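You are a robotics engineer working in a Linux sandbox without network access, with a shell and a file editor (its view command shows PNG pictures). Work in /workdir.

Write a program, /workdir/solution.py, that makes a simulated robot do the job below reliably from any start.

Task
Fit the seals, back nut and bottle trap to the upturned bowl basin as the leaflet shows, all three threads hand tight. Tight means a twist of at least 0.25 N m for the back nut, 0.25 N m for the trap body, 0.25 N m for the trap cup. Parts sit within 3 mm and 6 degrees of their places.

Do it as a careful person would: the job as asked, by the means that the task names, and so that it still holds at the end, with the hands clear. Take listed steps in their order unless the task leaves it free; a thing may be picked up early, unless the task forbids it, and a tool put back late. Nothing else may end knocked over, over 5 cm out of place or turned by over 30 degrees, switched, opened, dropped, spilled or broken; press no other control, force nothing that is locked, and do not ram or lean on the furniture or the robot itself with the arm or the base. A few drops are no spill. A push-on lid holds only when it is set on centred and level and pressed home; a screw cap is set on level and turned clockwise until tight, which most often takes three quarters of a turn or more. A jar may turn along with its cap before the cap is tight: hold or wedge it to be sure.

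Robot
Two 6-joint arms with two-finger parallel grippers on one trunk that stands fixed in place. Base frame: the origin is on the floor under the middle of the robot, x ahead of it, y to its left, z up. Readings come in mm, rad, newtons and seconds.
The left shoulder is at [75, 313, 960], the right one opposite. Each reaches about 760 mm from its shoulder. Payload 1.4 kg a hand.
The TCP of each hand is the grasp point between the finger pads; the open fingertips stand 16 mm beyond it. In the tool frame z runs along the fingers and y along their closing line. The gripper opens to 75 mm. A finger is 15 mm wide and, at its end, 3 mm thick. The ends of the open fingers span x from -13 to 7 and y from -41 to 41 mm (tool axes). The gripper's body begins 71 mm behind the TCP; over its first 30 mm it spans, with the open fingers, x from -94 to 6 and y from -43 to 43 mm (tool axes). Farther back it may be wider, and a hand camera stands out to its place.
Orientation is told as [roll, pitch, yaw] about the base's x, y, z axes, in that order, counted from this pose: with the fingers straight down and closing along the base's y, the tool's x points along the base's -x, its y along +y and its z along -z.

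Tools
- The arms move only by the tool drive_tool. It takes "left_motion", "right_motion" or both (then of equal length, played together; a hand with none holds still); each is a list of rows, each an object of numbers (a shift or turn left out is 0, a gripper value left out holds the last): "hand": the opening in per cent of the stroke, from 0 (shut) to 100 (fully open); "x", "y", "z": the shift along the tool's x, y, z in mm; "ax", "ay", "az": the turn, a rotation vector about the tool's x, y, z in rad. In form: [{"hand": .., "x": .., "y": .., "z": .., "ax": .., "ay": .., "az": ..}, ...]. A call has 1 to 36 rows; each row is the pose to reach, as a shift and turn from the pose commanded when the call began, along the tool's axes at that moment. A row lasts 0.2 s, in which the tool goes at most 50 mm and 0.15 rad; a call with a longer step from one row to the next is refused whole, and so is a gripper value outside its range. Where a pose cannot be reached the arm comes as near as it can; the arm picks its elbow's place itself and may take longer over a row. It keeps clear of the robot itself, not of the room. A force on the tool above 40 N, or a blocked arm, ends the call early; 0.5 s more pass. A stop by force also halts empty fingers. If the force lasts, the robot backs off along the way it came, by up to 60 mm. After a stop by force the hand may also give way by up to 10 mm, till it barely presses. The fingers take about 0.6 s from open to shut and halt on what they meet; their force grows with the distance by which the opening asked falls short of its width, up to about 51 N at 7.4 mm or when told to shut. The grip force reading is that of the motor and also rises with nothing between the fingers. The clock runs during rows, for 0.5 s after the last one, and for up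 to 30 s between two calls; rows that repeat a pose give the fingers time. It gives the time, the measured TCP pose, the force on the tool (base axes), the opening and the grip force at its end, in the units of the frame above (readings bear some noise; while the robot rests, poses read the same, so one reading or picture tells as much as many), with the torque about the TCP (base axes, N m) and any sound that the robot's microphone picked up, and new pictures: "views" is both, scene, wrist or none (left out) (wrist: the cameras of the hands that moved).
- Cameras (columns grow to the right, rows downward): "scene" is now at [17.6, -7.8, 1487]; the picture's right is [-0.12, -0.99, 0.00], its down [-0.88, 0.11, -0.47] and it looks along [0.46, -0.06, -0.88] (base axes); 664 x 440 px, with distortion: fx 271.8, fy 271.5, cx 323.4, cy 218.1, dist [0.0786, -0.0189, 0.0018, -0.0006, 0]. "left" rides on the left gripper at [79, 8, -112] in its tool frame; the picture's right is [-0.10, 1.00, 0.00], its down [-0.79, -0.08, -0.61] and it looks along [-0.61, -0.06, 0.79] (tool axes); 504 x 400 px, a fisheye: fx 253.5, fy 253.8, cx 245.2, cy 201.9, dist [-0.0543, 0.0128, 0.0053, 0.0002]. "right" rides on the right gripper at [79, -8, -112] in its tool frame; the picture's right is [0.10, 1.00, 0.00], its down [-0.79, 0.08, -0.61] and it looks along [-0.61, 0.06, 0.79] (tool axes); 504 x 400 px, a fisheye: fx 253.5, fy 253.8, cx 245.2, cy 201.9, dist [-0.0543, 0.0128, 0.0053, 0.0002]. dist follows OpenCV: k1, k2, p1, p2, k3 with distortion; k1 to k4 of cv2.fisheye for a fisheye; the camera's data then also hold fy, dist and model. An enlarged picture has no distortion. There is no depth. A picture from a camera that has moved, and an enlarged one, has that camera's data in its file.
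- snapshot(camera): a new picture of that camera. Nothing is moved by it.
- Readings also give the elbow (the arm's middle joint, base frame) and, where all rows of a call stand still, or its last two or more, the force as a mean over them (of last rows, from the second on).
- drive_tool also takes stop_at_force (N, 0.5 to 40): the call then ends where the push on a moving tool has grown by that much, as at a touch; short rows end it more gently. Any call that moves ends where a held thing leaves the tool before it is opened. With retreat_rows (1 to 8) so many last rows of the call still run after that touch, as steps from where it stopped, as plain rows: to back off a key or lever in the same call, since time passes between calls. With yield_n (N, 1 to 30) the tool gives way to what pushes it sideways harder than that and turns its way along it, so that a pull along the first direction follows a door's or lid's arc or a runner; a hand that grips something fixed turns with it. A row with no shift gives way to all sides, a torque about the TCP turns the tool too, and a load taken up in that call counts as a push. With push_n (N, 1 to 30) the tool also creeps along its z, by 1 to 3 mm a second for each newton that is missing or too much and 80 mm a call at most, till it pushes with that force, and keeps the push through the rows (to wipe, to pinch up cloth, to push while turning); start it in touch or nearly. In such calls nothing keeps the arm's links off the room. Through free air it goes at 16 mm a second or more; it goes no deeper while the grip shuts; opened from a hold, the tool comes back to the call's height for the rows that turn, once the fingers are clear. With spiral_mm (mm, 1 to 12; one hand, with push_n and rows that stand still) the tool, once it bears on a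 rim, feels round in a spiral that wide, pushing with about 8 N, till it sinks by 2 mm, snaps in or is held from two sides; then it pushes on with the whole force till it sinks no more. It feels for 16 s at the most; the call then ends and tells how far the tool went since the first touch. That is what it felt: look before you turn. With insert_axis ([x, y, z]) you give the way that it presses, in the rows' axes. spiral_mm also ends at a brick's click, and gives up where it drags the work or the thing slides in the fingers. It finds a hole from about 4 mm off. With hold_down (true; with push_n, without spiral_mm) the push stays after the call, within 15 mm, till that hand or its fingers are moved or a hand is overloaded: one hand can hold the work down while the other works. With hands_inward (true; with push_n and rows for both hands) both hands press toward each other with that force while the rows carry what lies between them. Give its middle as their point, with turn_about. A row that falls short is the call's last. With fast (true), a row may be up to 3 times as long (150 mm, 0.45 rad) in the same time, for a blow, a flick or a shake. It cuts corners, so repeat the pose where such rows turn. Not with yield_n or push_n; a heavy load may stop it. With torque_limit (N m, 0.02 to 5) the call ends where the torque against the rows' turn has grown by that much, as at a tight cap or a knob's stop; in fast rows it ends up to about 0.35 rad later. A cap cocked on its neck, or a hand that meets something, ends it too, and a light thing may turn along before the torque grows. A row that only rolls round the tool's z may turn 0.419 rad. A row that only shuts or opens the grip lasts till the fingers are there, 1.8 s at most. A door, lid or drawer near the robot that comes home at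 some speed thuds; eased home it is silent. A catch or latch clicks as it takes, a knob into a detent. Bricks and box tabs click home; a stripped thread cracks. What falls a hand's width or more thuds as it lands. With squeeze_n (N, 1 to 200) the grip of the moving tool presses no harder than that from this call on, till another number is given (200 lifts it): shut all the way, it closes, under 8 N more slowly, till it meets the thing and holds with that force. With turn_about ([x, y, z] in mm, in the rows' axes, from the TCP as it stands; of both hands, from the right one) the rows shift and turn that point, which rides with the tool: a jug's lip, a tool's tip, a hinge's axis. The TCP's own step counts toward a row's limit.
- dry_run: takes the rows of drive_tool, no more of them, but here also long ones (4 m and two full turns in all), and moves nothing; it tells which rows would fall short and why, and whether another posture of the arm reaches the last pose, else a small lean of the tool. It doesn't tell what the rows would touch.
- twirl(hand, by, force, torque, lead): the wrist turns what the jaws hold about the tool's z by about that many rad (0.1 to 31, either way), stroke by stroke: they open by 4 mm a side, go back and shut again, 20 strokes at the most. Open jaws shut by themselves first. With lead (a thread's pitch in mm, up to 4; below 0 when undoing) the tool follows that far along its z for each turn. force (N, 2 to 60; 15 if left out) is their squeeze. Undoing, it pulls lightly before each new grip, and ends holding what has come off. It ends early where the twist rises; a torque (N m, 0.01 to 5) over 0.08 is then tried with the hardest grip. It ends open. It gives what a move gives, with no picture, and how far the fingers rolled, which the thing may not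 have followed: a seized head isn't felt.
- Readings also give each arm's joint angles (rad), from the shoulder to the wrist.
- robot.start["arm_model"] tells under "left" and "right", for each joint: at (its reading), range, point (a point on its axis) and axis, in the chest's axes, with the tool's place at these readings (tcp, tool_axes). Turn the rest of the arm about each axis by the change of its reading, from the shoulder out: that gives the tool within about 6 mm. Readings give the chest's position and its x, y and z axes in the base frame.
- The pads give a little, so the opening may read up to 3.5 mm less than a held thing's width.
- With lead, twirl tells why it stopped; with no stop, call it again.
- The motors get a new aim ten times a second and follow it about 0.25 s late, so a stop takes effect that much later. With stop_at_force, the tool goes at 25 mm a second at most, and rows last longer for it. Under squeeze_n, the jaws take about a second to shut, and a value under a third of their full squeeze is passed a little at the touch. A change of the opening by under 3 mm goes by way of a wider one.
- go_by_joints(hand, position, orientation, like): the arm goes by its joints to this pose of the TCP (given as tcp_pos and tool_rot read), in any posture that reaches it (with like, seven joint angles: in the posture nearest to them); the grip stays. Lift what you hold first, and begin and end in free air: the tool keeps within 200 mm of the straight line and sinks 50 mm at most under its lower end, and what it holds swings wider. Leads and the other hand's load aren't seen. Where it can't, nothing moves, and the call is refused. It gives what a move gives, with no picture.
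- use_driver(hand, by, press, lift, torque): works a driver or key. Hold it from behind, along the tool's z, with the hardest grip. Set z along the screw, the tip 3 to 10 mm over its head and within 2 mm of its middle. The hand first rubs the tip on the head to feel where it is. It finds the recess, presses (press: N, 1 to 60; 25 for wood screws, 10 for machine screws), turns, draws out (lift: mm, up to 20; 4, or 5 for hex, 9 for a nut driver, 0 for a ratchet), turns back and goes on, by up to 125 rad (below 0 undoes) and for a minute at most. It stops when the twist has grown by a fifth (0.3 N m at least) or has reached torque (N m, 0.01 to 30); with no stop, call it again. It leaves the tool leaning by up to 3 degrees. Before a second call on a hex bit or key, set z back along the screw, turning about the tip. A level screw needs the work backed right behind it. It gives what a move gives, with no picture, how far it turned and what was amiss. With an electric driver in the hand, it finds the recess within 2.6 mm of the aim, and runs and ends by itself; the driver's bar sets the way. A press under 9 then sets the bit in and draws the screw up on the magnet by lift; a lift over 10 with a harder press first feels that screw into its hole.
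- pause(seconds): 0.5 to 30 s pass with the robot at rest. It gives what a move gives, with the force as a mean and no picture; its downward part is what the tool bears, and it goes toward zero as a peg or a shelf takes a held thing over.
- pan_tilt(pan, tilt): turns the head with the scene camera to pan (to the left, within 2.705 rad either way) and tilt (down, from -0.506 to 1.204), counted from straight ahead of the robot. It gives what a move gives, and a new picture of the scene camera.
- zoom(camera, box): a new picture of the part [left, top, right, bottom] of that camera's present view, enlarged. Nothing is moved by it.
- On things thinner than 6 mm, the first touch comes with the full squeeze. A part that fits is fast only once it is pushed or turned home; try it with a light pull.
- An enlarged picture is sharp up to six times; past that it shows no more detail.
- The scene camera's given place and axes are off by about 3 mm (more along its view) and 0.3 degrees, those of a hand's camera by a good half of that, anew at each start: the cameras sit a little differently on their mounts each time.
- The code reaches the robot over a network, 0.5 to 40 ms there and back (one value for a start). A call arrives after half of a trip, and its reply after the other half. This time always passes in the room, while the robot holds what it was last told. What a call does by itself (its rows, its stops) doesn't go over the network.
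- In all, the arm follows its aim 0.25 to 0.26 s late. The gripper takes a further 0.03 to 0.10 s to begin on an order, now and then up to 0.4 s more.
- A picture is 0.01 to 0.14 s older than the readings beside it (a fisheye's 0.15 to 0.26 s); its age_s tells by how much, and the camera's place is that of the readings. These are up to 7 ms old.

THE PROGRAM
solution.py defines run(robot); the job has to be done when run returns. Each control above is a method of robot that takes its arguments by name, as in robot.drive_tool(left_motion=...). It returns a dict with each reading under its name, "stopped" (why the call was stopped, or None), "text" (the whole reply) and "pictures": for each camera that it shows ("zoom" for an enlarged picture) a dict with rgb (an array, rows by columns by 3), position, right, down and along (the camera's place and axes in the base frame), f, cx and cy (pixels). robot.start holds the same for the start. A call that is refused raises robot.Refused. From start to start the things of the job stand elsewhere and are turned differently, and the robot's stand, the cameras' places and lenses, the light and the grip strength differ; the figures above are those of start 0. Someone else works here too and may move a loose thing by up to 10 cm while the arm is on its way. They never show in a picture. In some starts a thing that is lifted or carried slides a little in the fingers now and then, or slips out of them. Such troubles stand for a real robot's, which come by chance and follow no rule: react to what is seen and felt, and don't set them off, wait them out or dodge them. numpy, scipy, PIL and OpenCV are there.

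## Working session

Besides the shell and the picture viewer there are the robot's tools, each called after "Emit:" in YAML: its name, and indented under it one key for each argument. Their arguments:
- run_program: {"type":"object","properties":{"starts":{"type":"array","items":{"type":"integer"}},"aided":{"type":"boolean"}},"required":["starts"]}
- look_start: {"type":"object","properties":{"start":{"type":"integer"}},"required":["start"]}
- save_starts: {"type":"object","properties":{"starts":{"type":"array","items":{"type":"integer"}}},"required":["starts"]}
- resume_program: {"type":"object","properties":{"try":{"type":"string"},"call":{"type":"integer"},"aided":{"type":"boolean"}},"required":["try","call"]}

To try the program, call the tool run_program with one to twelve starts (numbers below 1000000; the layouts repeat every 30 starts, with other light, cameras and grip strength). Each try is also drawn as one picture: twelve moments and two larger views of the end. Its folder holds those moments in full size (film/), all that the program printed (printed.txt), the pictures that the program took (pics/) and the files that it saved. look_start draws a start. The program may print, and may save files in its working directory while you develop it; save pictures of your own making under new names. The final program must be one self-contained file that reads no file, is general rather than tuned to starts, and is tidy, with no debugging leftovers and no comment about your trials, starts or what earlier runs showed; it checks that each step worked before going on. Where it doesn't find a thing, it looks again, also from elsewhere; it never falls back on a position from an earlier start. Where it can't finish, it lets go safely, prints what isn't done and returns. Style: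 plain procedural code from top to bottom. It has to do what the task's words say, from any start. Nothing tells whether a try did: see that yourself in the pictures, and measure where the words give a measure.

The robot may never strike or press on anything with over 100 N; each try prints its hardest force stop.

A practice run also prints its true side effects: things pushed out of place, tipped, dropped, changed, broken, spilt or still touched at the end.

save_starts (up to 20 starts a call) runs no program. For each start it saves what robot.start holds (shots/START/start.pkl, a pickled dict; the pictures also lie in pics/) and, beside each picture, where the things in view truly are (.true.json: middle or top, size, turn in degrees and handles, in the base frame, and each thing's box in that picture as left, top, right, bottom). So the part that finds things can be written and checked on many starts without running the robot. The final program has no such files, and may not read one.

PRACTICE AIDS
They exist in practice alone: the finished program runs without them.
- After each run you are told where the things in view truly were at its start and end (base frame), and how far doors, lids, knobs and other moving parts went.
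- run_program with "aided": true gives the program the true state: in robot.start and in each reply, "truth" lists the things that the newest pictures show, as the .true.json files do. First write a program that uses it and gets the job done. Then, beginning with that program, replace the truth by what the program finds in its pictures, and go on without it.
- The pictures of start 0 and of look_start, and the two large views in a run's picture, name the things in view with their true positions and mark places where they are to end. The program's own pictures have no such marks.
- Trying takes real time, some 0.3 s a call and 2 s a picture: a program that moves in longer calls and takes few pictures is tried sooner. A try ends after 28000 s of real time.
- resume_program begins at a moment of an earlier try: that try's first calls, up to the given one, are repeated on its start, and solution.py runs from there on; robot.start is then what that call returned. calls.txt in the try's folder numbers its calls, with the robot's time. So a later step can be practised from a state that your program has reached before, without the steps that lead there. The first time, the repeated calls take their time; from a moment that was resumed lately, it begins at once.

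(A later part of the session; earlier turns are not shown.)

Emit:
run_program:
  starts: [3012,3013,3014,3015,3016,3017,3018,3019,3020,3021,3022,3023]

```text
start 3012: the program ran to its end; ended at 1163 s after 598 calls; force stops 0; side effects: none; picture: runs/046_start3012/film.png
truly, at the start (base frame, mm): thick seal middle [370.0, 80.0, 729.0], turned -21.0 degrees; slip washer middle [487.0, 300.0, 742.0], turned -85.0 degrees; stepped washer middle [493.0, 226.0, 745.0], turned -85.0 degrees; dip tube middle [497.0, -279.0, 756.0], turned 85.0 degrees; cup seal middle [499.0, 151.0, 742.0], turned -85.0 degrees; back nut middle [384.0, 177.0, 731.0], turned 134.0 degrees; trap body middle [453.0, -368.0, 758.0], turned 40.0 degrees; trap cup middle [483.0, -482.0, 751.0], turned -38.0 degrees; bowl basin middle [535.0, -100.0, 782.0], turned -90.0 degrees; washer board middle [493.0, 226.0, 732.0], turned -85.0 degrees
truly, at the end (base frame, mm): thick seal middle [535.0, -100.0, 803.0], turned -51.0 degrees; slip washer middle [534.0, -100.0, 810.0], turned -86.0 degrees; stepped washer middle [534.0, -99.0, 837.0], turned -78.0 degrees; dip tube middle [535.0, -100.0, 892.0], turned 102.0 degrees; cup seal middle [534.0, -100.0, 883.0], turned -118.0 degrees; back nut middle [535.0, -100.0, 818.0], turned 103.0 degrees; trap body middle [529.0, -97.0, 864.0], turned 61.0 degrees; trap cup middle [535.0, -100.0, 911.0], turned -8.0 degrees
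Trouble at the step fit (thick seal): it isn't where it lay.
The back nut is down, at a twist of 0.42 N m.
The trap body is down, at a twist of 0.46 N m.
The trap cup is down, at a twist of 0.58 N m.
All parts are seen in their seats, and all three threads were felt to be tight.

start 3013: the program ran to its end; ended at 1667 s after 985 calls; force stops 0; side effects: none; picture: runs/046_start3013/film.png
truly, at the start (base frame, mm): thick seal middle [502.0, 477.0, 729.0], turned -97.0 degrees; slip washer middle [617.0, 346.0, 742.0], turned -123.0 degrees; stepped washer middle [576.0, 283.0, 745.0], turned -123.0 degrees; dip tube middle [483.0, -125.0, 756.0], turned -80.0 degrees; cup seal middle [535.0, 220.0, 742.0], turned -123.0 degrees; back nut middle [749.0, 221.0, 731.0], turned -75.0 degrees; trap body middle [548.0, -247.0, 758.0], turned 109.0 degrees; trap cup middle [699.0, -193.0, 751.0], turned 17.0 degrees; washer board middle [576.0, 283.0, 732.0], turned -123.0 degrees; bowl basin middle [635.0, 0.0, 782.0], turned -90.0 degrees
truly, at the end (base frame, mm): thick seal middle [635.0, 0.0, 803.0], turned -148.0 degrees; slip washer middle [634.0, 0.0, 810.0], turned -176.0 degrees; stepped washer middle [634.0, 0.0, 837.0], turned 176.0 degrees; dip tube middle [635.0, 0.0, 892.0], turned -74.0 degrees; cup seal middle [634.0, 0.0, 883.0], turned -168.0 degrees; back nut middle [634.0, 0.0, 818.0], turned -67.0 degrees; trap body middle [629.0, -4.0, 864.0], turned 123.0 degrees; trap cup middle [634.0, 0.0, 911.0], turned 27.0 degrees
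The back nut is down, at a twist of 0.50 N m.
Trouble at the step fit (trap body): it isn't where it lay.
The trap body is down, at a twist of 0.54 N m.
The trap cup is down, at a twist of 0.59 N m.
All parts are seen in their seats, and all three threads were felt to be tight.

start 3014: the program ran to its end; ended at 1371 s after 761 calls; force stops 1, the hardest at 40 N; side effects: none; picture: runs/046_start3014/film.png
truly, at the start (base frame, mm): thick seal middle [515.0, 323.0, 729.0], turned -178.0 degrees; slip washer middle [558.0, 196.0, 742.0], turned -100.0 degrees; stepped washer middle [545.0, 122.0, 745.0], turned -100.0 degrees; dip tube middle [662.0, -445.0, 756.0], turned 115.0 degrees; cup seal middle [532.0, 48.0, 742.0], turned -100.0 degrees; back nut middle [711.0, 217.0, 731.0], turned 2.0 degrees; trap body middle [587.0, -355.0, 758.0], turned 115.0 degrees; trap cup middle [471.0, -381.0, 751.0], turned 179.0 degrees
truly, at the end (base frame, mm): thick seal middle [584.0, -150.0, 803.0], turned 78.0 degrees; slip washer middle [584.0, -150.0, 810.0], turned -87.0 degrees; dip tube middle [585.0, -151.0, 892.0], turned 142.0 degrees; cup seal middle [584.0, -150.0, 883.0], turned -119.0 degrees; back nut middle [584.0, -150.0, 818.0], turned -18.0 degrees; trap body middle [580.0, -155.0, 864.0], turned 135.0 degrees; trap cup middle [584.0, -150.0, 911.0], turned -164.0 degrees
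Trouble at the step fit (thick seal): it isn't where it lay.
Trouble at the step fit (back nut): stopped in row 4 (left hand): the force on the tool passed its limit at 40 N (the readings are from after the stop); the commanded pose is now the measured one.
The back nut is down, at a twist of 0.63 N m.
The trap body is down, at a twist of 0.51 N m.
The trap cup is down, at a twist of 0.70 N m.
All parts are seen in their seats, and all three threads were felt to be tight.

start 3015: the program ran to its end; ended at 1165 s after 626 calls; force stops 0; side effects: none; picture: runs/046_start3015/film.png
truly, at the start (base frame, mm): thick seal middle [678.0, 240.0, 729.0], turned -136.0 degrees; slip washer middle [399.0, 327.0, 742.0], turned -87.0 degrees; stepped washer middle [404.0, 252.0, 745.0], turned -87.0 degrees; dip tube middle [437.0, -289.0, 756.0], turned 164.0 degrees; cup seal middle [408.0, 177.0, 742.0], turned -87.0 degrees; back nut middle [564.0, 130.0, 731.0], turned 3.0 degrees; trap body middle [518.0, -420.0, 758.0], turned 37.0 degrees; trap cup middle [510.0, -279.0, 751.0], turned -100.0 degrees; washer board middle [404.0, 252.0, 732.0], turned -87.0 degrees; bowl basin middle [535.0, -50.0, 782.0], turned -90.0 degrees
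truly, at the end (base frame, mm): thick seal middle [535.0, -51.0, 803.0], turned -165.0 degrees; slip washer middle [535.0, -51.0, 810.0], turned -75.0 degrees; stepped washer middle [535.0, -51.0, 837.0], turned -79.0 degrees; dip tube middle [535.0, -51.0, 892.0], turned -170.0 degrees; cup seal middle [535.0, -50.0, 883.0], turned -110.0 degrees; back nut middle [535.0, -50.0, 818.0], turned -19.0 degrees; trap body middle [529.0, -49.0, 864.0], turned 76.0 degrees; trap cup middle [535.0, -50.0, 911.0], turned -84.0 degrees; washer board middle [404.0, 252.0, 732.0], turned -87.0 degrees
The back nut is down, at a twist of 0.46 N m.
The trap body is down, at a twist of 0.45 N m.
The trap cup is down, at a twist of 0.72 N m.
All parts are seen in their seats, and all three threads were felt to be tight.

start 3016: the program ran to its end; ended at 1245 s after 666 calls; force stops 0; side effects: none; picture: runs/046_start3016/film.png
truly, at the start (base frame, mm): thick seal middle [374.0, 316.0, 729.0], turned 14.0 degrees; slip washer middle [510.0, 317.0, 742.0], turned -71.0 degrees; stepped washer middle [534.0, 246.0, 745.0], turned -71.0 degrees; dip tube middle [517.0, -273.0, 756.0], turned 97.0 degrees; cup seal middle [558.0, 175.0, 742.0], turned -71.0 degrees; back nut middle [703.0, 131.0, 731.0], turned 137.0 degrees; trap body middle [437.0, -323.0, 758.0], turned 180.0 degrees; trap cup middle [366.0, -189.0, 751.0], turned -105.0 degrees; washer board middle [534.0, 246.0, 732.0], turned -71.0 degrees; bowl basin middle [535.0, -100.0, 782.0], turned -90.0 degrees
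truly, at the end (base frame, mm): thick seal middle [534.0, -100.0, 803.0], turned -16.0 degrees; slip washer middle [534.0, -100.0, 810.0], turned -85.0 degrees; stepped washer middle [534.0, -99.0, 837.0], turned -73.0 degrees; dip tube middle [534.0, -99.0, 892.0], turned 116.0 degrees; cup seal middle [534.0, -99.0, 883.0], turned -89.0 degrees; back nut middle [535.0, -100.0, 818.0], turned 101.0 degrees; trap body middle [536.0, -106.0, 864.0], turned -170.0 degrees; trap cup middle [535.0, -100.0, 911.0], turned -117.0 degrees
Trouble at the step fit (thick seal): it isn't where it lay.
The back nut is down, at a twist of 0.57 N m.
The trap body is down, at a twist of 0.49 N m.
The trap cup is down, at a twist of 0.55 N m.
All parts are seen in their seats, and all three threads were felt to be tight.

start 3017: the program ran to its end; ended at 1260 s after 706 calls; force stops 0; side effects: none; picture: runs/046_start3017/film.png
truly, at the start (base frame, mm): thick seal middle [763.0, 285.0, 729.0], turned 71.0 degrees; slip washer middle [465.0, 325.0, 742.0], turned -98.0 degrees; stepped washer middle [454.0, 251.0, 745.0], turned -98.0 degrees; dip tube middle [502.0, -290.0, 756.0], turned 68.0 degrees; cup seal middle [443.0, 177.0, 742.0], turned -98.0 degrees; back nut middle [590.0, 195.0, 731.0], turned -63.0 degrees; trap body middle [409.0, -413.0, 758.0], turned -105.0 degrees; trap cup middle [588.0, -274.0, 751.0], turned -66.0 degrees; washer board middle [454.0, 251.0, 732.0], turned -98.0 degrees; bowl basin middle [535.0, -50.0, 782.0], turned -90.0 degrees
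truly, at the end (base frame, mm): thick seal middle [535.0, -50.0, 803.0], turned 31.0 degrees; slip washer middle [535.0, -50.0, 810.0], turned -86.0 degrees; stepped washer middle [534.0, -51.0, 837.0], turned -80.0 degrees; dip tube middle [535.0, -50.0, 892.0], turned 97.0 degrees; cup seal middle [534.0, -51.0, 883.0], turned -107.0 degrees; back nut middle [534.0, -50.0, 818.0], turned -76.0 degrees; trap body middle [540.0, -48.0, 864.0], turned -63.0 degrees; trap cup middle [534.0, -50.0, 911.0], turned -45.0 degrees; washer board middle [454.0, 251.0, 732.0], turned -98.0 degrees
The back nut is down, at a twist of 0.42 N m.
The trap body is down, at a twist of 0.45 N m.
The trap cup is down, at a twist of 0.46 N m.
All parts are seen in their seats, and all three threads were felt to be tight.

start 3018: the program ran to its end; ended at 1218 s after 642 calls; force stops 0; side effects: none; picture: runs/046_start3018/film.png
truly, at the start (base frame, mm): thick seal middle [359.0, 187.0, 729.0], turned -170.0 degrees; slip washer middle [470.0, 370.0, 742.0], turned -84.0 degrees; stepped washer middle [478.0, 296.0, 745.0], turned -84.0 degrees; dip tube middle [470.0, -193.0, 756.0], turned -174.0 degrees; cup seal middle [487.0, 221.0, 742.0], turned -84.0 degrees; back nut middle [630.0, 307.0, 731.0], turned 53.0 degrees; trap body middle [384.0, -227.0, 758.0], turned 65.0 degrees; trap cup middle [528.0, -313.0, 751.0], turned -117.0 degrees; bowl basin middle [535.0, 0.0, 782.0], turned -90.0 degrees; washer board middle [478.0, 296.0, 732.0], turned -84.0 degrees
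truly, at the end (base frame, mm): thick seal middle [534.0, 0.0, 803.0], turned 180.0 degrees; slip washer middle [535.0, 0.0, 810.0], turned -77.0 degrees; dip tube middle [536.0, 0.0, 892.0], turned -165.0 degrees; cup seal middle [536.0, 1.0, 883.0], turned -74.0 degrees; back nut middle [535.0, 0.0, 818.0], turned -9.0 degrees; trap body middle [529.0, 2.0, 864.0], turned 76.0 degrees; trap cup middle [535.0, 0.0, 911.0], turned -96.0 degrees; washer board middle [478.0, 296.0, 732.0], turned -84.0 degrees
The back nut is down, at a twist of 0.62 N m.
The trap body is down, at a twist of 0.60 N m.
The trap cup is down, at a twist of 0.46 N m.
All parts are seen in their seats, and all three threads were felt to be tight.

start 3019: the program ran to its end; ended at 1130 s after 603 calls; force stops 0; side effects: none; picture: runs/046_start3019/film.png
truly, at the start (base frame, mm): thick seal middle [665.0, 129.0, 729.0], turned -163.0 degrees; slip washer middle [508.0, 212.0, 742.0], turned -96.0 degrees; stepped washer middle [501.0, 137.0, 745.0], turned -96.0 degrees; dip tube middle [654.0, -325.0, 756.0], turned -148.0 degrees; cup seal middle [494.0, 63.0, 742.0], turned -96.0 degrees; back nut middle [355.0, -16.0, 731.0], turned 150.0 degrees; trap body middle [546.0, -368.0, 758.0], turned -51.0 degrees; trap cup middle [594.0, -539.0, 751.0], turned -151.0 degrees; washer board middle [501.0, 137.0, 732.0], turned -96.0 degrees; bowl basin middle [535.0, -150.0, 782.0], turned -90.0 degrees
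truly, at the end (base frame, mm): thick seal middle [535.0, -150.0, 803.0], turned -154.0 degrees; slip washer middle [536.0, -150.0, 810.0], turned -87.0 degrees; stepped washer middle [535.0, -151.0, 837.0], turned -127.0 degrees; cup seal middle [535.0, -150.0, 883.0], turned -117.0 degrees; back nut middle [535.0, -150.0, 818.0], turned 99.0 degrees; trap body middle [538.0, -145.0, 864.0], turned -31.0 degrees; trap cup middle [535.0, -150.0, 911.0], turned -119.0 degrees
Trouble at the step fit (back nut): it isn't where it lay.
The back nut is down, at a twist of 0.94 N m.
The trap body is down, at a twist of 0.56 N m.
The trap cup is down, at a twist of 0.44 N m.
All parts are seen in their seats, and all three threads were felt to be tight.

start 3020: the program ran to its end; ended at 1212 s after 635 calls; force stops 0; side effects: none; picture: runs/046_start3020/film.png
truly, at the start (base frame, mm): thick seal middle [669.0, 122.0, 729.0], turned -80.0 degrees; slip washer middle [435.0, 290.0, 742.0], turned -81.0 degrees; stepped washer middle [446.0, 216.0, 745.0], turned -81.0 degrees; dip tube middle [379.0, -276.0, 756.0], turned 68.0 degrees; cup seal middle [457.0, 141.0, 742.0], turned -81.0 degrees; back nut middle [649.0, 346.0, 731.0], turned 22.0 degrees; trap body middle [383.0, -411.0, 758.0], turned 44.0 degrees; trap cup middle [468.0, -308.0, 751.0], turned -27.0 degrees; washer board middle [446.0, 216.0, 732.0], turned -81.0 degrees; bowl basin middle [535.0, -50.0, 782.0], turned -90.0 degrees
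truly, at the end (base frame, mm): thick seal middle [534.0, -51.0, 803.0], turned -101.0 degrees; slip washer middle [535.0, -51.0, 810.0], turned -86.0 degrees; stepped washer middle [535.0, -50.0, 837.0], turned -73.0 degrees; dip tube middle [536.0, -51.0, 892.0], turned 95.0 degrees; cup seal middle [534.0, -50.0, 883.0], turned -109.0 degrees; back nut middle [535.0, -51.0, 818.0], turned -19.0 degrees; trap body middle [528.0, -51.0, 864.0], turned 92.0 degrees; trap cup middle [535.0, -51.0, 911.0], turned -11.0 degrees
The back nut is down, at a twist of 0.48 N m.
Trouble at the step fit (trap body): stopped in row 8 (right hand): the held thing left the tool; the commanded pose is now the measured one.
The trap body is down, at a twist of 0.51 N m.
The trap cup is down, at a twist of 0.64 N m.
All parts are seen in their seats, and all three threads were felt to be tight.

start 3021: the program ran to its end; ended at 1162 s after 607 calls; force stops 0; side effects: none; picture: runs/046_start3021/film.png
truly, at the start (base frame, mm): thick seal middle [603.0, 182.0, 729.0], turned 122.0 degrees; slip washer middle [430.0, 307.0, 742.0], turned -77.0 degrees; stepped washer middle [447.0, 234.0, 745.0], turned -77.0 degrees; dip tube middle [420.0, -545.0, 756.0], turned -176.0 degrees; cup seal middle [463.0, 161.0, 742.0], turned -77.0 degrees; back nut middle [351.0, 32.0, 731.0], turned -84.0 degrees; trap body middle [560.0, -347.0, 758.0], turned 81.0 degrees; trap cup middle [389.0, -366.0, 751.0], turned -112.0 degrees; washer board middle [447.0, 234.0, 732.0], turned -77.0 degrees; bowl basin middle [535.0, -100.0, 782.0], turned -90.0 degrees
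truly, at the end (base frame, mm): thick seal middle [535.0, -101.0, 803.0], turned 131.0 degrees; slip washer middle [534.0, -101.0, 810.0], turned -86.0 degrees; stepped washer middle [534.0, -100.0, 837.0], turned -79.0 degrees; dip tube middle [535.0, -101.0, 892.0], turned -127.0 degrees; cup seal middle [534.0, -100.0, 883.0], turned -118.0 degrees; back nut middle [535.0, -100.0, 818.0], turned -138.0 degrees; trap body middle [528.0, -101.0, 864.0], turned 101.0 degrees; trap cup middle [535.0, -100.0, 911.0], turned -92.0 degrees; washer board middle [447.0, 234.0, 732.0], turned -77.0 degrees
The back nut is down, at a twist of 0.45 N m.
The trap body is down, at a twist of 0.54 N m.
The trap cup is down, at a twist of 0.56 N m.
All parts are seen in their seats, and all three threads were felt to be tight.

start 3022: the program ran to its end; ended at 1258 s after 675 calls; force stops 0; side effects: none; picture: runs/046_start3022/film.png
truly, at the start (base frame, mm): thick seal middle [606.0, 168.0, 729.0], turned -91.0 degrees; slip washer middle [420.0, 320.0, 742.0], turned -102.0 degrees; stepped washer middle [405.0, 247.0, 745.0], turned -102.0 degrees; dip tube middle [561.0, -263.0, 756.0], turned -142.0 degrees; cup seal middle [390.0, 173.0, 742.0], turned -102.0 degrees; back nut middle [529.0, 227.0, 731.0], turned -8.0 degrees; trap body middle [481.0, -237.0, 758.0], turned 171.0 degrees; trap cup middle [461.0, -462.0, 751.0], turned 143.0 degrees; washer board middle [405.0, 247.0, 732.0], turned -102.0 degrees; bowl basin middle [535.0, -50.0, 782.0], turned -90.0 degrees
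truly, at the end (base frame, mm): thick seal middle [535.0, -50.0, 803.0], turned -121.0 degrees; slip washer middle [535.0, -49.0, 810.0], turned -86.0 degrees; stepped washer middle [534.0, -49.0, 837.0], turned 179.0 degrees; dip tube middle [535.0, -50.0, 892.0], turned -115.0 degrees; cup seal middle [535.0, -50.0, 883.0], turned -110.0 degrees; back nut middle [534.0, -50.0, 818.0], turned -17.0 degrees; trap body middle [535.0, -56.0, 864.0], turned -179.0 degrees; trap cup middle [534.0, -50.0, 911.0], turned -174.0 degrees; washer board middle [405.0, 247.0, 732.0], turned -102.0 degrees
Trouble at the step fit (back nut): it isn't where it lay.
The back nut is down, at a twist of 0.56 N m.
The trap body is down, at a twist of 0.42 N m.
The trap cup is down, at a twist of 0.59 N m.
All parts are seen in their seats, and all three threads were felt to be tight.

start 3023: the program ran to its end; ended at 1161 s after 631 calls; force stops 0; side effects: none; picture: runs/046_start3023/film.png
truly, at the start (base frame, mm): thick seal middle [504.0, 275.0, 729.0], turned 87.0 degrees; slip washer middle [381.0, 273.0, 742.0], turned -93.0 degrees; stepped washer middle [377.0, 198.0, 745.0], turned -93.0 degrees; dip tube middle [545.0, -485.0, 756.0], turned -133.0 degrees; cup seal middle [373.0, 123.0, 742.0], turned -93.0 degrees; back nut middle [633.0, 174.0, 731.0], turned 158.0 degrees; trap body middle [462.0, -308.0, 758.0], turned -76.0 degrees; trap cup middle [626.0, -298.0, 751.0], turned -127.0 degrees; washer board middle [377.0, 198.0, 732.0], turned -93.0 degrees; bowl basin middle [535.0, -100.0, 782.0], turned -90.0 degrees
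truly, at the end (base frame, mm): thick seal middle [533.0, -101.0, 803.0], turned 67.0 degrees; slip washer middle [533.0, -101.0, 810.0], turned -86.0 degrees; stepped washer middle [534.0, -100.0, 837.0], turned -135.0 degrees; dip tube middle [534.0, -100.0, 892.0], turned -93.0 degrees; cup seal middle [533.0, -100.0, 883.0], turned -116.0 degrees; back nut middle [534.0, -100.0, 818.0], turned 100.0 degrees; trap body middle [539.0, -98.0, 864.0], turned -65.0 degrees; trap cup middle [534.0, -100.0, 911.0], turned -115.0 degrees; washer board middle [377.0, 198.0, 732.0], turned -93.0 degrees
The back nut is down, at a twist of 0.88 N m.
The trap body is down, at a twist of 0.73 N m.
The trap cup is down, at a twist of 0.46 N m.
All parts are seen in their seats, and all three threads were felt to be tight.
```

```bash
cd /workdir/runs/046_start3014; ls; ls pics | wc -l; grep -n -i "force on" calls.txt | cut -c1-300; head -3 calls.txt | cut -c1-300; cat printed.txt
```

```text
calls.txt
film
film.png
pics
printed.txt
solution.py
266
1 0.7 s go_by_joints
2 3.2 s drive_tool
3 4.0 s go_by_joints
Trouble at the step fit (thick seal): it isn't where it lay.
Trouble at the step fit (back nut): stopped in row 4 (left hand): the force on the tool passed its limit at 40 N (the readings are from after the stop); the commanded pose is now the measured one.
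The back nut is down, at a twist of 0.63 N m.
The trap body is down, at a twist of 0.51 N m.
The trap cup is down, at a twist of 0.70 N m.
All parts are seen in their seats, and all three threads were felt to be tight.
```

View /workdir/runs/046_start3014/film.png

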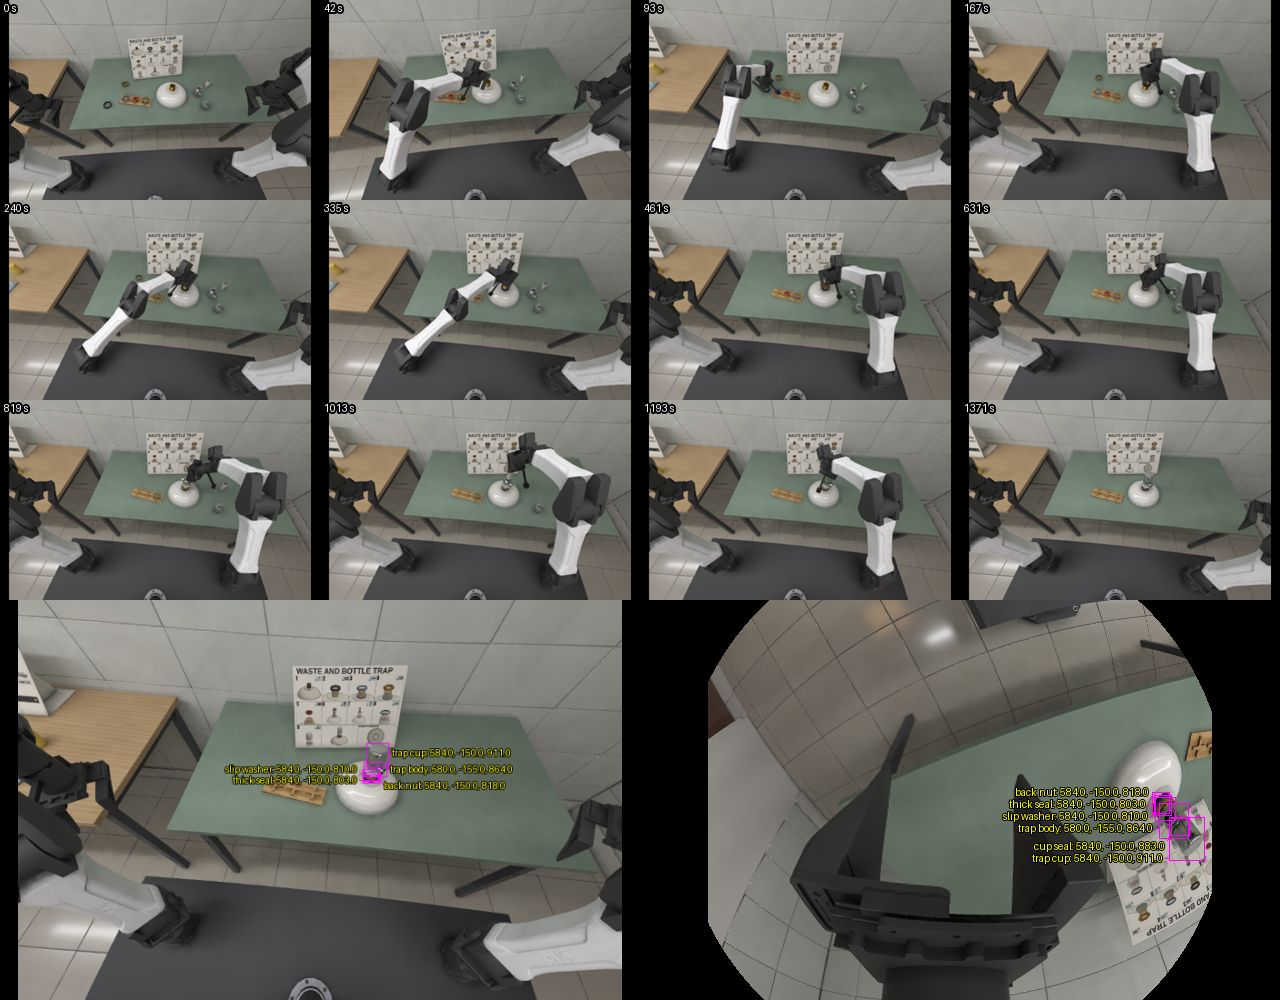

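View /workdir/runs/046_start3019/film.png

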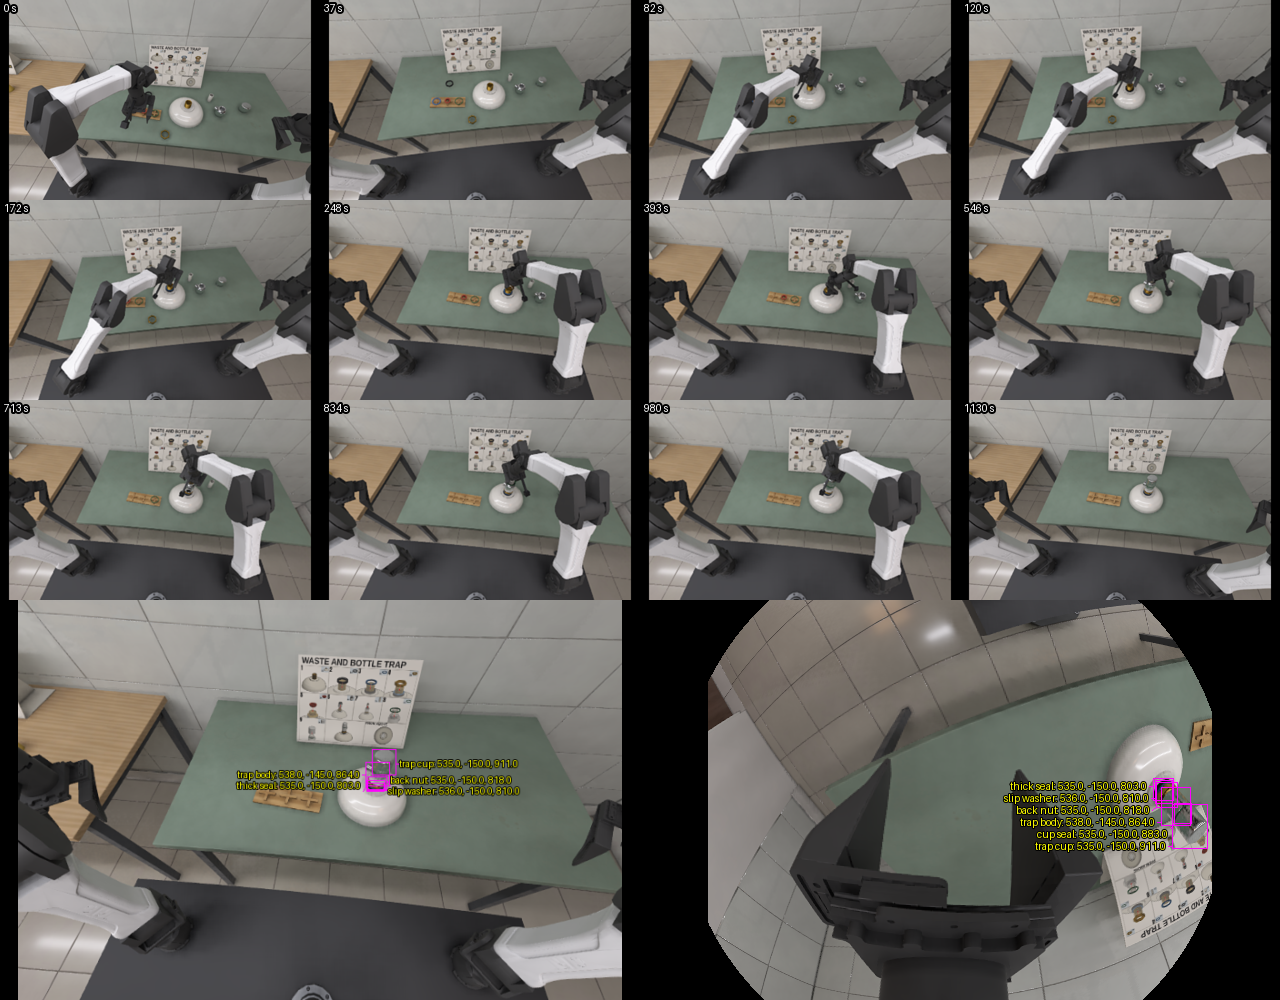

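```bash
cd /workdir/runs/046_start3014; awk '$2>270 && $2<420' calls.txt | tr '\n' ';' | cut -c1-3500; echo; ls pics | grep png | sed -n 30,75p | tr '\n' ' '; cat /workdir/dev/p5_motion.py | grep -v '^\s*\(note\|say\)(' 
```

```text
159 270.3 s drive_tool;160 271.0 s go_by_joints;161 271.1 s zoom;162 272.1 s drive_tool;163 273.7 s drive_tool;164 277.0 s drive_tool;165 277.0 s zoom;166 284.5 s drive_tool;167 284.5 s zoom;168 286.8 s drive_tool;169 286.8 s zoom;170 288.8 s drive_tool;171 290.2 s drive_tool;172 291.7 s drive_tool;173 293.8 s drive_tool;174 293.8 s zoom;175 300.5 s drive_tool;176 301.2 s go_by_joints;177 303.1 s drive_tool;178 303.1 s zoom;179 305.6 s drive_tool;180 306.9 s drive_tool;181 308.3 s drive_tool;182 309.4 s drive_tool;183 310.5 s drive_tool;184 311.6 s drive_tool;185 312.7 s drive_tool;186 312.7 s zoom;187 314.2 s drive_tool;188 315.6 s drive_tool;189 316.9 s drive_tool;190 318.2 s drive_tool;191 319.5 s drive_tool;192 320.6 s drive_tool;193 321.9 s drive_tool;194 323.3 s drive_tool;195 323.3 s zoom;196 324.6 s drive_tool;197 325.9 s drive_tool;198 327.2 s drive_tool;199 328.3 s drive_tool;200 329.6 s drive_tool;201 330.9 s drive_tool;202 332.1 s drive_tool;203 333.2 s drive_tool;204 333.2 s zoom;205 335.2 s drive_tool;206 336.5 s drive_tool;207 337.6 s drive_tool;208 338.8 s drive_tool;209 340.0 s drive_tool;210 341.4 s drive_tool;211 342.7 s drive_tool;212 344.0 s drive_tool;213 344.0 s zoom;214 345.5 s drive_tool;215 346.6 s drive_tool;216 348.0 s drive_tool;217 349.3 s drive_tool;218 350.6 s drive_tool;219 351.9 s drive_tool;220 353.2 s drive_tool;221 354.6 s drive_tool;222 354.6 s zoom;223 355.9 s drive_tool;224 357.2 s drive_tool;225 358.3 s drive_tool;226 359.6 s drive_tool;227 360.9 s drive_tool;228 361.6 s go_by_joints;229 362.4 s go_by_joints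;230 369.2 s drive_tool;231 371.3 s drive_tool;232 373.4 s drive_tool;233 374.9 s drive_tool;234 375.7 s go_by_joints;235 376.6 s drive_tool;236 378.1 s drive_tool;237 379.0 s drive_tool;238 380.3 s drive_tool;239 388.1 s drive_tool;240 389.8 s drive_tool;241 390.5 s go_by_joints;242 391.5 s pan_tilt;243 391.6 s zoom;244 392.0 s zoom;245 392.5 s zoom;246 392.7 s zoom;247 392.9 s zoom;248 394.4 s zoom;249 403.3 s drive_tool;250 403.3 s zoom;251 405.4 s drive_tool;252 405.4 s zoom;253 407.4 s drive_tool;254 408.8 s drive_tool;255 410.1 s drive_tool;256 411.6 s drive_tool;257 413.7 s drive_tool;258 413.7 s zoom;

063_zoom.png 079_zoom.png 081_zoom.png 095_zoom.png 098_zoom.png 104_zoom.png 114_zoom.png 117_zoom.png 128_zoom.png 133_zoom.png 137_zoom.png 139_zoom.png 145_zoom.png 148_zoom.png 159_zoom.png 161_zoom.png 171_zoom.png 178_zoom.png 187_zoom.png 191_zoom.png 194_zoom.png 196_zoom.png 201_zoom.png 206_zoom.png 214_zoom.png 224_zoom.png 233_zoom.png 243_zoom.png 253_zoom.png 274_scene.png 275_zoom.png 276_zoom.png 277_zoom.png 278_zoom.png 279_zoom.png 280_zoom.png 282_zoom.png 284_zoom.png 291_zoom.png 293_zoom.png 295_zoom.png 304_zoom.png 314_zoom.png 318_zoom.png 320_zoom.png 323_zoom.png # ---------------------------------------------------------------- moving an arm

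# The play between each motor and its link, and the lead of the aim that takes it up.
PLAY = np.array([0.11, 0.0, 0.0, 0.05, 0.14, 0.12]) * DEG
PLAY_LEAD = np.array([0.15, 1.0, 1.0, 0.8, 0.45, 0.5]) * DEG
FRICTION_LAG = np.array([[-0.38, -1.3, -1.05, -0.8, -0.7, -0.65], [0.38, 1.25, 0.8, 0.8, 0.7, 0.65]]) * DEG
STIFFNESS = np.array([80.0, 80.0, 80.0, 10.0, 10.0, 10.0])
WEIGHTS = {"back nut": 0.7, "trap body": 2.0, "trap cup": 1.6}
# Doubts about an arm: joint zeros, joint sag per N m, the foot's place.
ARM_DOUBT = np.r_[np.array([0.5, 0.5, 0.5, 2.6, 1.4, 2.1, 0, 0.06, 0.12, 0.5, 0.6, 0]) * DEG, 12, 4, 6]


def new_arm(robot, hand):
    """All that is known of one arm; terms correct its readings and are learnt as it looks."""
    rotation = Rotation.from_euler("xyz", robot.start[hand + "_tool_rot"]).as_matrix() @ FINGERS_DOWN
    tool = frame(robot.start[hand + "_tcp_pos"], rotation)
    lens = robot.start["pictures"][hand]
    joints = joints_for(hand, tool)[0]
    arm = {"robot": robot, "hand": hand, "lens": lens, "mount": inverse(tool) @ camera_pose(lens),
           "aim": joints, "read": joints, "slack": np.zeros(6), "lag": FRICTION_LAG.copy(),
           "terms": np.zeros(15), "doubt": np.diag(ARM_DOUBT ** 2), "idle twists": [0.15],
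           "parked": True, "load": None, "hold": None}
    take_readings(arm, robot.start)
    return arm


def take_readings(arm, reply):
    read = np.delete(np.array(reply[arm["hand"] + "_joint angles"], float), 2)
    if arm["hand"] == "left":
        read = read * [-1, 1, 1, 1, -1, -1] + [0, 0, 0, 0, math.pi, 0]
    trailing = np.clip(arm["slack"][0] - read[0] + arm["read"][0], -PLAY[0], PLAY[0])
    arm["slack"] = np.r_[trailing, (-PLAY * np.clip((arm["aim"] - read) / PLAY_LEAD, -1, 1))[1:]]
    arm["read"], arm["opening"] = read, reply[arm["hand"] + "_gripper_width"]
    arm["reply"] = reply


def bend(arm, joints, terms):
    """How far the joints truly stand from their readings."""
    return terms[:6] + terms[6:12] * (weight_torques(*chain(arm["hand"], joints)) - MEAN_TORQUES)


def joints_now(arm, terms=None):
    return arm["read"] + arm["slack"] + bend(arm, arm["read"], arm["terms"] if terms is None else terms)


def tool_now(arm, terms=None):
    terms = arm["terms"] if terms is None else terms
    return frame(terms[12:15]) @ chain(arm["hand"], joints_now(arm, terms))[0]


def camera_now(arm, terms=None):
    return tool_now(arm, terms) @ arm["mount"]


def joints_at(arm, pose):
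    return joints_for(arm["hand"], frame(-arm["terms"][12:15]) @ pose)[0]


def room_at(arm, pose):
    """The room (mm) left at a tool pose; an arm shakes near full stretch, be it true or only read so."""
    as_read = joints_for(arm["hand"], frame(-arm["terms"][12:15]) @ pose, arm["terms"][:6])[1]
    return min(as_read, joints_for(arm["hand"], pose)[1])


def tool_at(arm, joints):
    return frame(arm["terms"][12:15]) @ chain(arm["hand"], joints)[0]


def push_lead(arm, joints, push=0.0):
    """The lead of the aim that bears the hand's load and makes the fingertips push with a force (N, base axes)."""
    tool, points, axes = chain(arm["hand"], joints)
    force = UP * (WEIGHTS.get(part_of(arm["load"]), 0.25) if arm["load"] else 0.0) + push
    return (np.cross(apply(tool, (0, 0, 10)) - points, force / 1000) * axes).sum(1) / STIFFNESS


def resting(arm, aim, place):
    """The aim taken back so near to the joints' place that friction holds them still."""
    middle = place + arm["lag"].mean(0) + push_lead(arm, place)
    return np.clip(aim, middle + 0.4 * FRICTION_LAG[0], middle + 0.4 * FRICTION_LAG[1])


def anchor_aim(arm):
    """Give the arm an absolute aim at which it stays put, as rows only count from the last one."""
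    aim = np.clip(resting(arm, arm["aim"], arm["read"]), JOINT_LOW, JOINT_HIGH)
    tool = chain(arm["hand"], aim)[0]
    angles = Rotation.from_matrix(tool[:3, :3] @ FINGERS_DOWN).as_euler("xyz")
    with contextlib.suppress(arm["robot"].Refused):
        reply = arm["robot"].go_by_joints(hand=arm["hand"], position=tool[:3, 3].tolist(), orientation=angles.tolist(),
                                          like=list(arm["reply"][arm["hand"] + "_joint angles"]))
        arm["aim"] = aim
        take_readings(arm, reply)


def send(arm, aims, grip=None, **options):
    """Play a list of joint aims as rows; gives True if a torque limit ended them, and raises at any other stop."""
    poses, last = [], arm["aim"]
    for aim in np.clip(aims, JOINT_LOW, JOINT_HIGH):
        step = gap(chain(arm["hand"], last)[0], chain(arm["hand"], aim)[0])
        count = int(max(length(step[:3]) / 42, length(step[3:]) / 0.13, abs(aim - last).max() / 0.2)) + 1
        poses += list(np.linspace(last, aim, count + 1)[1:])
        last = aim
    for first in range(0, len(poses), 36):
        back, rows = inverse(chain(arm["hand"], arm["aim"])[0]), []
        for aim in poses[first:first + 36]:
            step = gap(np.eye(4), back @ chain(arm["hand"], aim)[0])
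            rows.append(dict(zip(("x", "y", "z", "ax", "ay", "az"), step.tolist())))
            if grip is not None:
                rows[-1]["hand"] = min(100.0, grip / 0.75)
        reply = arm["robot"].drive_tool(**{arm["hand"] + "_motion": rows}, **options)
        arm["aim"] = aim
        take_readings(arm, reply)
        if reply["stopped"] or "out of reach" in reply["text"]:
            arm["aim"] = arm["read"]
            anchor_aim(arm)
            if "torque_limit" in options and "torque" in (reply["stopped"] or ""):
                return True
            raise RuntimeError(reply["stopped"] or "the arm can't get there")
    return False


def follow(arm, path, push=0.0, rest=False, **options):
    """Run through true joint angles, leading each joint by the lag that its friction causes.

    Gives whether a torque limit ended it, and for each joint the place it was sent to and the way it last went.
    """
    place, aims, ways = joints_now(arm), [], np.zeros(6)
    still = resting(arm, arm["aim"], arm["read"]) - push_lead(arm, place)
    for joints in path:
        moving = abs(joints - place) > 0.12 * DEG
        ways = np.where(moving, np.sign(joints - place), ways)
        lead = np.where(ways > 0, arm["lag"][1], arm["lag"][0])
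        if not aims:
            aims.append(np.where(moving, arm["read"] + lead, still) + push_lead(arm, place))
        place = np.where(moving, joints, place)
        motors = np.where(ways != 0, place - bend(arm, place, arm["terms"]) + ways * PLAY, arm["read"])
        aims.append(np.where(ways != 0, motors + lead, still) + push_lead(arm, place, push))
    stopped = send(arm, aims + aims[-1:] * 2 + [resting(arm, aims[-1], motors)] * rest, **options)
    if len(path) > 8 and ways[0]:
        arm["slack"][0] = -ways[0] * PLAY[0]
    return stopped, place, ways


def drive(arm, path, **options):
    """Follow a path through free air to rest, see that the arm got there, and learn the lags from where it ends."""
    for _ in range(2):
        _, place, ways = follow(arm, path, rest=True, **options)
        end = tool_at(arm, place)
        if length(gap(tool_now(arm), end)[:3]) < 15:
            arm["lag"] += 0.2 * np.clip(place - joints_now(arm), -0.6 * DEG, 0.6 * DEG) * [ways < 0, ways > 0]
            arm["lag"] = np.clip(arm["lag"], FRICTION_LAG[0] * [[1.5], [-0.45]], FRICTION_LAG[1] * [[-0.45], [1.5]])
            return
        anchor_aim(arm)
        path = line(arm, end, 8)
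    raise RuntimeError("the arm is held up")


def line(arm, end, pace=25.0, start=None):
    """Joint angles along the straight line to a tool pose, at most pace (mm) apart."""
    start = tool_now(arm) if start is None else start
    step = gap(start, end)
    count = int(max(length(step[:3]) / pace, length(step[3:]) / (0.005 * pace))) + 1
    return [joints_at(arm, nudged(start, step * share)) for share in np.linspace(0, 1, count + 1)[1:]]


def settle(arm, pose, tolerance=0.7, point=(0, 0, 8)):
    """Edge a point of the tool onto its place in a pose by short pulses, mostly of the wrist."""
    weights = np.array([1, 1, 0.5, 30, 30, 15])
    reluctance = np.diag([400, 170, 130, 25, 25, 60])
    least = np.array([0.15, 0.07, 0.07, 0.06, 0.06, 0.25]) * DEG
    extra = np.zeros((2, 6))
    for _ in range(8):
        now = tool_now(arm)
        miss = gap(now @ frame(point), pose @ frame(point)) * weights
        _, points, axes = chain(arm["hand"], joints_now(arm))
        slopes = np.c_[np.cross(axes, apply(now, point) - points), axes].T * weights[:, None]
        used = np.ones(6, bool)
        for _ in range(3):
            step = np.linalg.lstsq(np.vstack([slopes * used, reluctance]), np.r_[miss, np.zeros(6)], rcond=None)[0]
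            used &= abs(step) > least
        if not used.any() or max(length(miss[:3]), length(miss[3:])) < tolerance:
            break
        step, side, before = step * used, np.array([step < 0, step > 0]) & used, joints_now(arm)
        motors = arm["read"] + (arm["slack"] + step + np.sign(step) * PLAY) * used
        aim = np.where(used, motors + ((arm["lag"] + extra) * side).sum(0) + push_lead(arm, before), arm["aim"])
        send(arm, [aim] * (2 if abs(step).max() < 0.25 * DEG else 3) + [resting(arm, aim, motors)])
        share = (joints_now(arm) - before) / np.where(used, step, 1)
        extra += side * np.sign(step) * np.select([share < 0.4, share > 1.5], [0.15 * DEG, -0.15 * DEG])


def hand_picture(arm, middle, radius):
    """An enlarged picture of a place from the hand camera, which it shows where it is believed to be."""
    camera = camera_now(arm)
    placed = {"position": camera[:3, 3], "right": camera[:3, 0], "down": camera[:3, 1], "along": camera[:3, 2]}
    lens = {**arm["lens"], **placed}
    half = lens["f"] * math.atan(radius / length(middle - camera[:3, 3]))
    size = np.array(lens["rgb"].shape[1::-1])
    centre = np.clip(project(lens, middle), half, size - half)
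    reply = arm["robot"].zoom(camera=arm["hand"], box=np.r_[centre - half, centre + half].tolist())
    return {**reply["pictures"]["zoom"], **placed}


def learn(arm, seen, firmness, anchor, noise):
    """Correct an arm's terms by the sight of a level thing known to stand within noise (mm, by axis) of anchor.

    Gives the thing's pose as the corrected arm sees it.
    """
    local = inverse(camera_now(arm)) @ seen

    def error(terms):
        pose = camera_now(arm, terms) @ local
        return np.r_[pose[:3, 3] - anchor, -pose[1, 2], pose[0, 2]]

    blur = np.linalg.inv(firmness + np.diag([0.01, 0.01, 0.01, 30, 30, 30]))[:5, :5]
    blur += np.diag([*noise, 0.3 * DEG, 0.3 * DEG]) ** 2
    miss = error(arm["terms"])
    slopes = np.array([error(arm["terms"] + 1e-4 * row) - miss for row in np.eye(15)]).T / 1e-4
    gain = arm["doubt"] @ slopes.T @ np.linalg.inv(slopes @ arm["doubt"] @ slopes.T + blur)
    arm["terms"] = arm["terms"] - gain @ miss
    arm["doubt"] = arm["doubt"] - gain @ slopes @ arm["doubt"]
    return camera_now(arm) @ local
```

```bash
cd /workdir/runs/046_start3014/pics; python3 -c "
from PIL import Image, ImageDraw
fs=['196','201','206','214','224','233','243','253']
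W=Image.new('RGB',(1600,800))
for i,f in enumerate(fs):
    im=Image.open(f+'_zoom.png').convert('RGB').resize((400,400)); ImageDraw.Draw(im).text((5,5),f,fill='yellow'); W.paste(im,(i%4*400,i//4*400))
W.save('/workdir/dev/m3014.png')"; cat /workdir/dev/rec.py | head -70; grep -n "say(" /workdir/dev/p8_job.py | cut -c1-170
```

```text
import pickle, time, os
np.set_printoptions(suppress=True,linewidth=250,formatter={"float":lambda v:"%.2f"%v})
LOG=[]; TRUTH={}; NOTES=[]; SAID=[]; CLOCK=[0.0]
def light(r):
    return {k:v for k,v in r.items() if k!='pictures'}
class Rec:
    def __init__(s,robot):
        s.r=robot; s.start=robot.start; s.Refused=robot.Refused; LOG.append(('start',{},robot.start,None)); s.see(robot.start)
    def see(s,r):
        for t in r.get('truth',[]): TRUTH[t['name']]=dict(t,call=len(LOG))
        CLOCK[0]=r.get('t',CLOCK[0])
    def __getattr__(s,n):
        f=getattr(s.r,n)
        def g(**k):
            r=f(**k); s.see(r); LOG.append((n,k,light(r) if k.get('camera') in('left','right') else r,dict(tag=None))); return r
        return g
def truth(n):
    if n is None:
        t=TRUTH.get('bowl basin'); return t and (t['centre'][:2],t['yaw'])
    t=TRUTH.get(n); return t and f"T{t['centre'][:2]} z{t['foot_top_z'][0]-725:.0f} yaw{t['yaw']:.0f} tilt{t['tilt']}"+('' if t['call']>=len(LOG)-1 else ' old')
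def note(kind,arm=None,**k):
    if kind=='start': return
    if arm: k.update(tool=tool_now(arm),hand=arm['hand'],opening=arm['opening'],read=arm['read'],terms=arm['terms'],mount=arm['mount'])
    NOTES.append(dict(k,kind=kind,call=len(LOG)-1))
def say(*a):
    SAID.append(f"{CLOCK[0]:.0f}s c{len(LOG)-1} n{len(NOTES)-1} "+' '.join('%.2f'%x if isinstance(x,(float,np.floating)) else str(x) for x in a))
def dump():
    open('trace.txt','w').write('\n'.join(SAID)+f'\ncpu {time.process_time():.0f}\n')
    pickle.dump(LOG,open('log.pkl','wb')); pickle.dump(NOTES,open('notes.pkl','wb'))
job=run
def run(robot):
    try: job(Rec(robot))
    finally: dump()
cv2.setNumThreads(1)
import ctypes
    for _n in ('scipy_openblas_set_num_threads64_','scipy_openblas_set_num_threads','openblas_set_num_threads','openblas_set_num_threads64_'):
        try: getattr(ctypes.CDLL(_l),_n)(1)
        except Exception: pass
18:        say('  stack', gap(guess, sight[0])[:3], np.degrees(gap(guess, sight[0])[3:]), sight[1])
35:    say('  part', name, gap(place, seen)[:3], np.degrees(gap(place, seen)[3:]), quality, truth(name))
51:        say('  held', gap(arm["hold"], inverse(tool) @ seen)[:3], np.degrees(gap(arm["hold"], inverse(tool) @ seen)[3:]), quality, arm['opening'])
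85:    say('  fitted', name, (inverse(stack) @ seen)[:3, 3], np.degrees(heading(seen)), sureness, truth(name))
113:            say('  fingers', (inverse(tool) @ seen)[:3, 3], quality)
121:            say('  terms', hand, back, np.degrees(arm["terms"][:6]), arm["terms"][12:])
163:    say('  travel', arm['hand'], goal[:3, 3], len(routes), max(route[0] for route in routes))
190:    say('  grip', arm['opening'], arm['reply'][arm['hand'] + '_finger_force'])
241:    say('  above', gap(start, tool_now(arm))[:3], room_at(arm, start))
244:    say('  hooked', gap(start, tool_now(arm))[:3], truth(name))
246:    say('  pulled', gap(end, tool_now(arm))[:3], truth(name))
277:        say('    sink', press, before, load_height(arm, base))
290:    say('  set down', spot, part[:3, 3], truth(name))
309:    say('# closer', form, other, np.array([fit[1] for fit in fits]), truth(part_of(form)))
333:    say('# turn over', form, hand, easy, np.degrees([tilt, bearing, swing, onto]), spot)
354:        say('  miss', miss[:3], np.degrees(miss[3:]), hover)
380:            say('  truth', truth(name))
388:        say('  put', turn(z=-bearing) @ stack[:3, :3] @ placing[:3, 3], np.degrees(lean(placing)), floor, truth(name))
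417:    say('  hanging', (inverse(stack) @ seen)[:3, 3], np.degrees(lean(seen)), quality)
439:                say('# pull', name, easy, plan[:3], np.degrees(plan[3]))
445:            say('# relay', name, hand, np.degrees([tilt, bearing, onto]), spot)
450:        say('#', name, easy, hand, np.degrees([tilt, bearing, onto]))
483:        say('   turn', np.degrees(angle), twist)
488:        say('   step', np.degrees(heading(tool_now(arm))), twists[-1], np.median(arm["idle twists"]), truth(None))
497:    say('# strokes', name, hand, np.degrees([tilt, first, last]))
519:            say('   stroke', count, np.degrees([before, after, turned]), height, truth(name))
597:            say('## done', work.__name__, name, truth(name))
600:            say('## FAILED', work.__name__, name, trouble)
```

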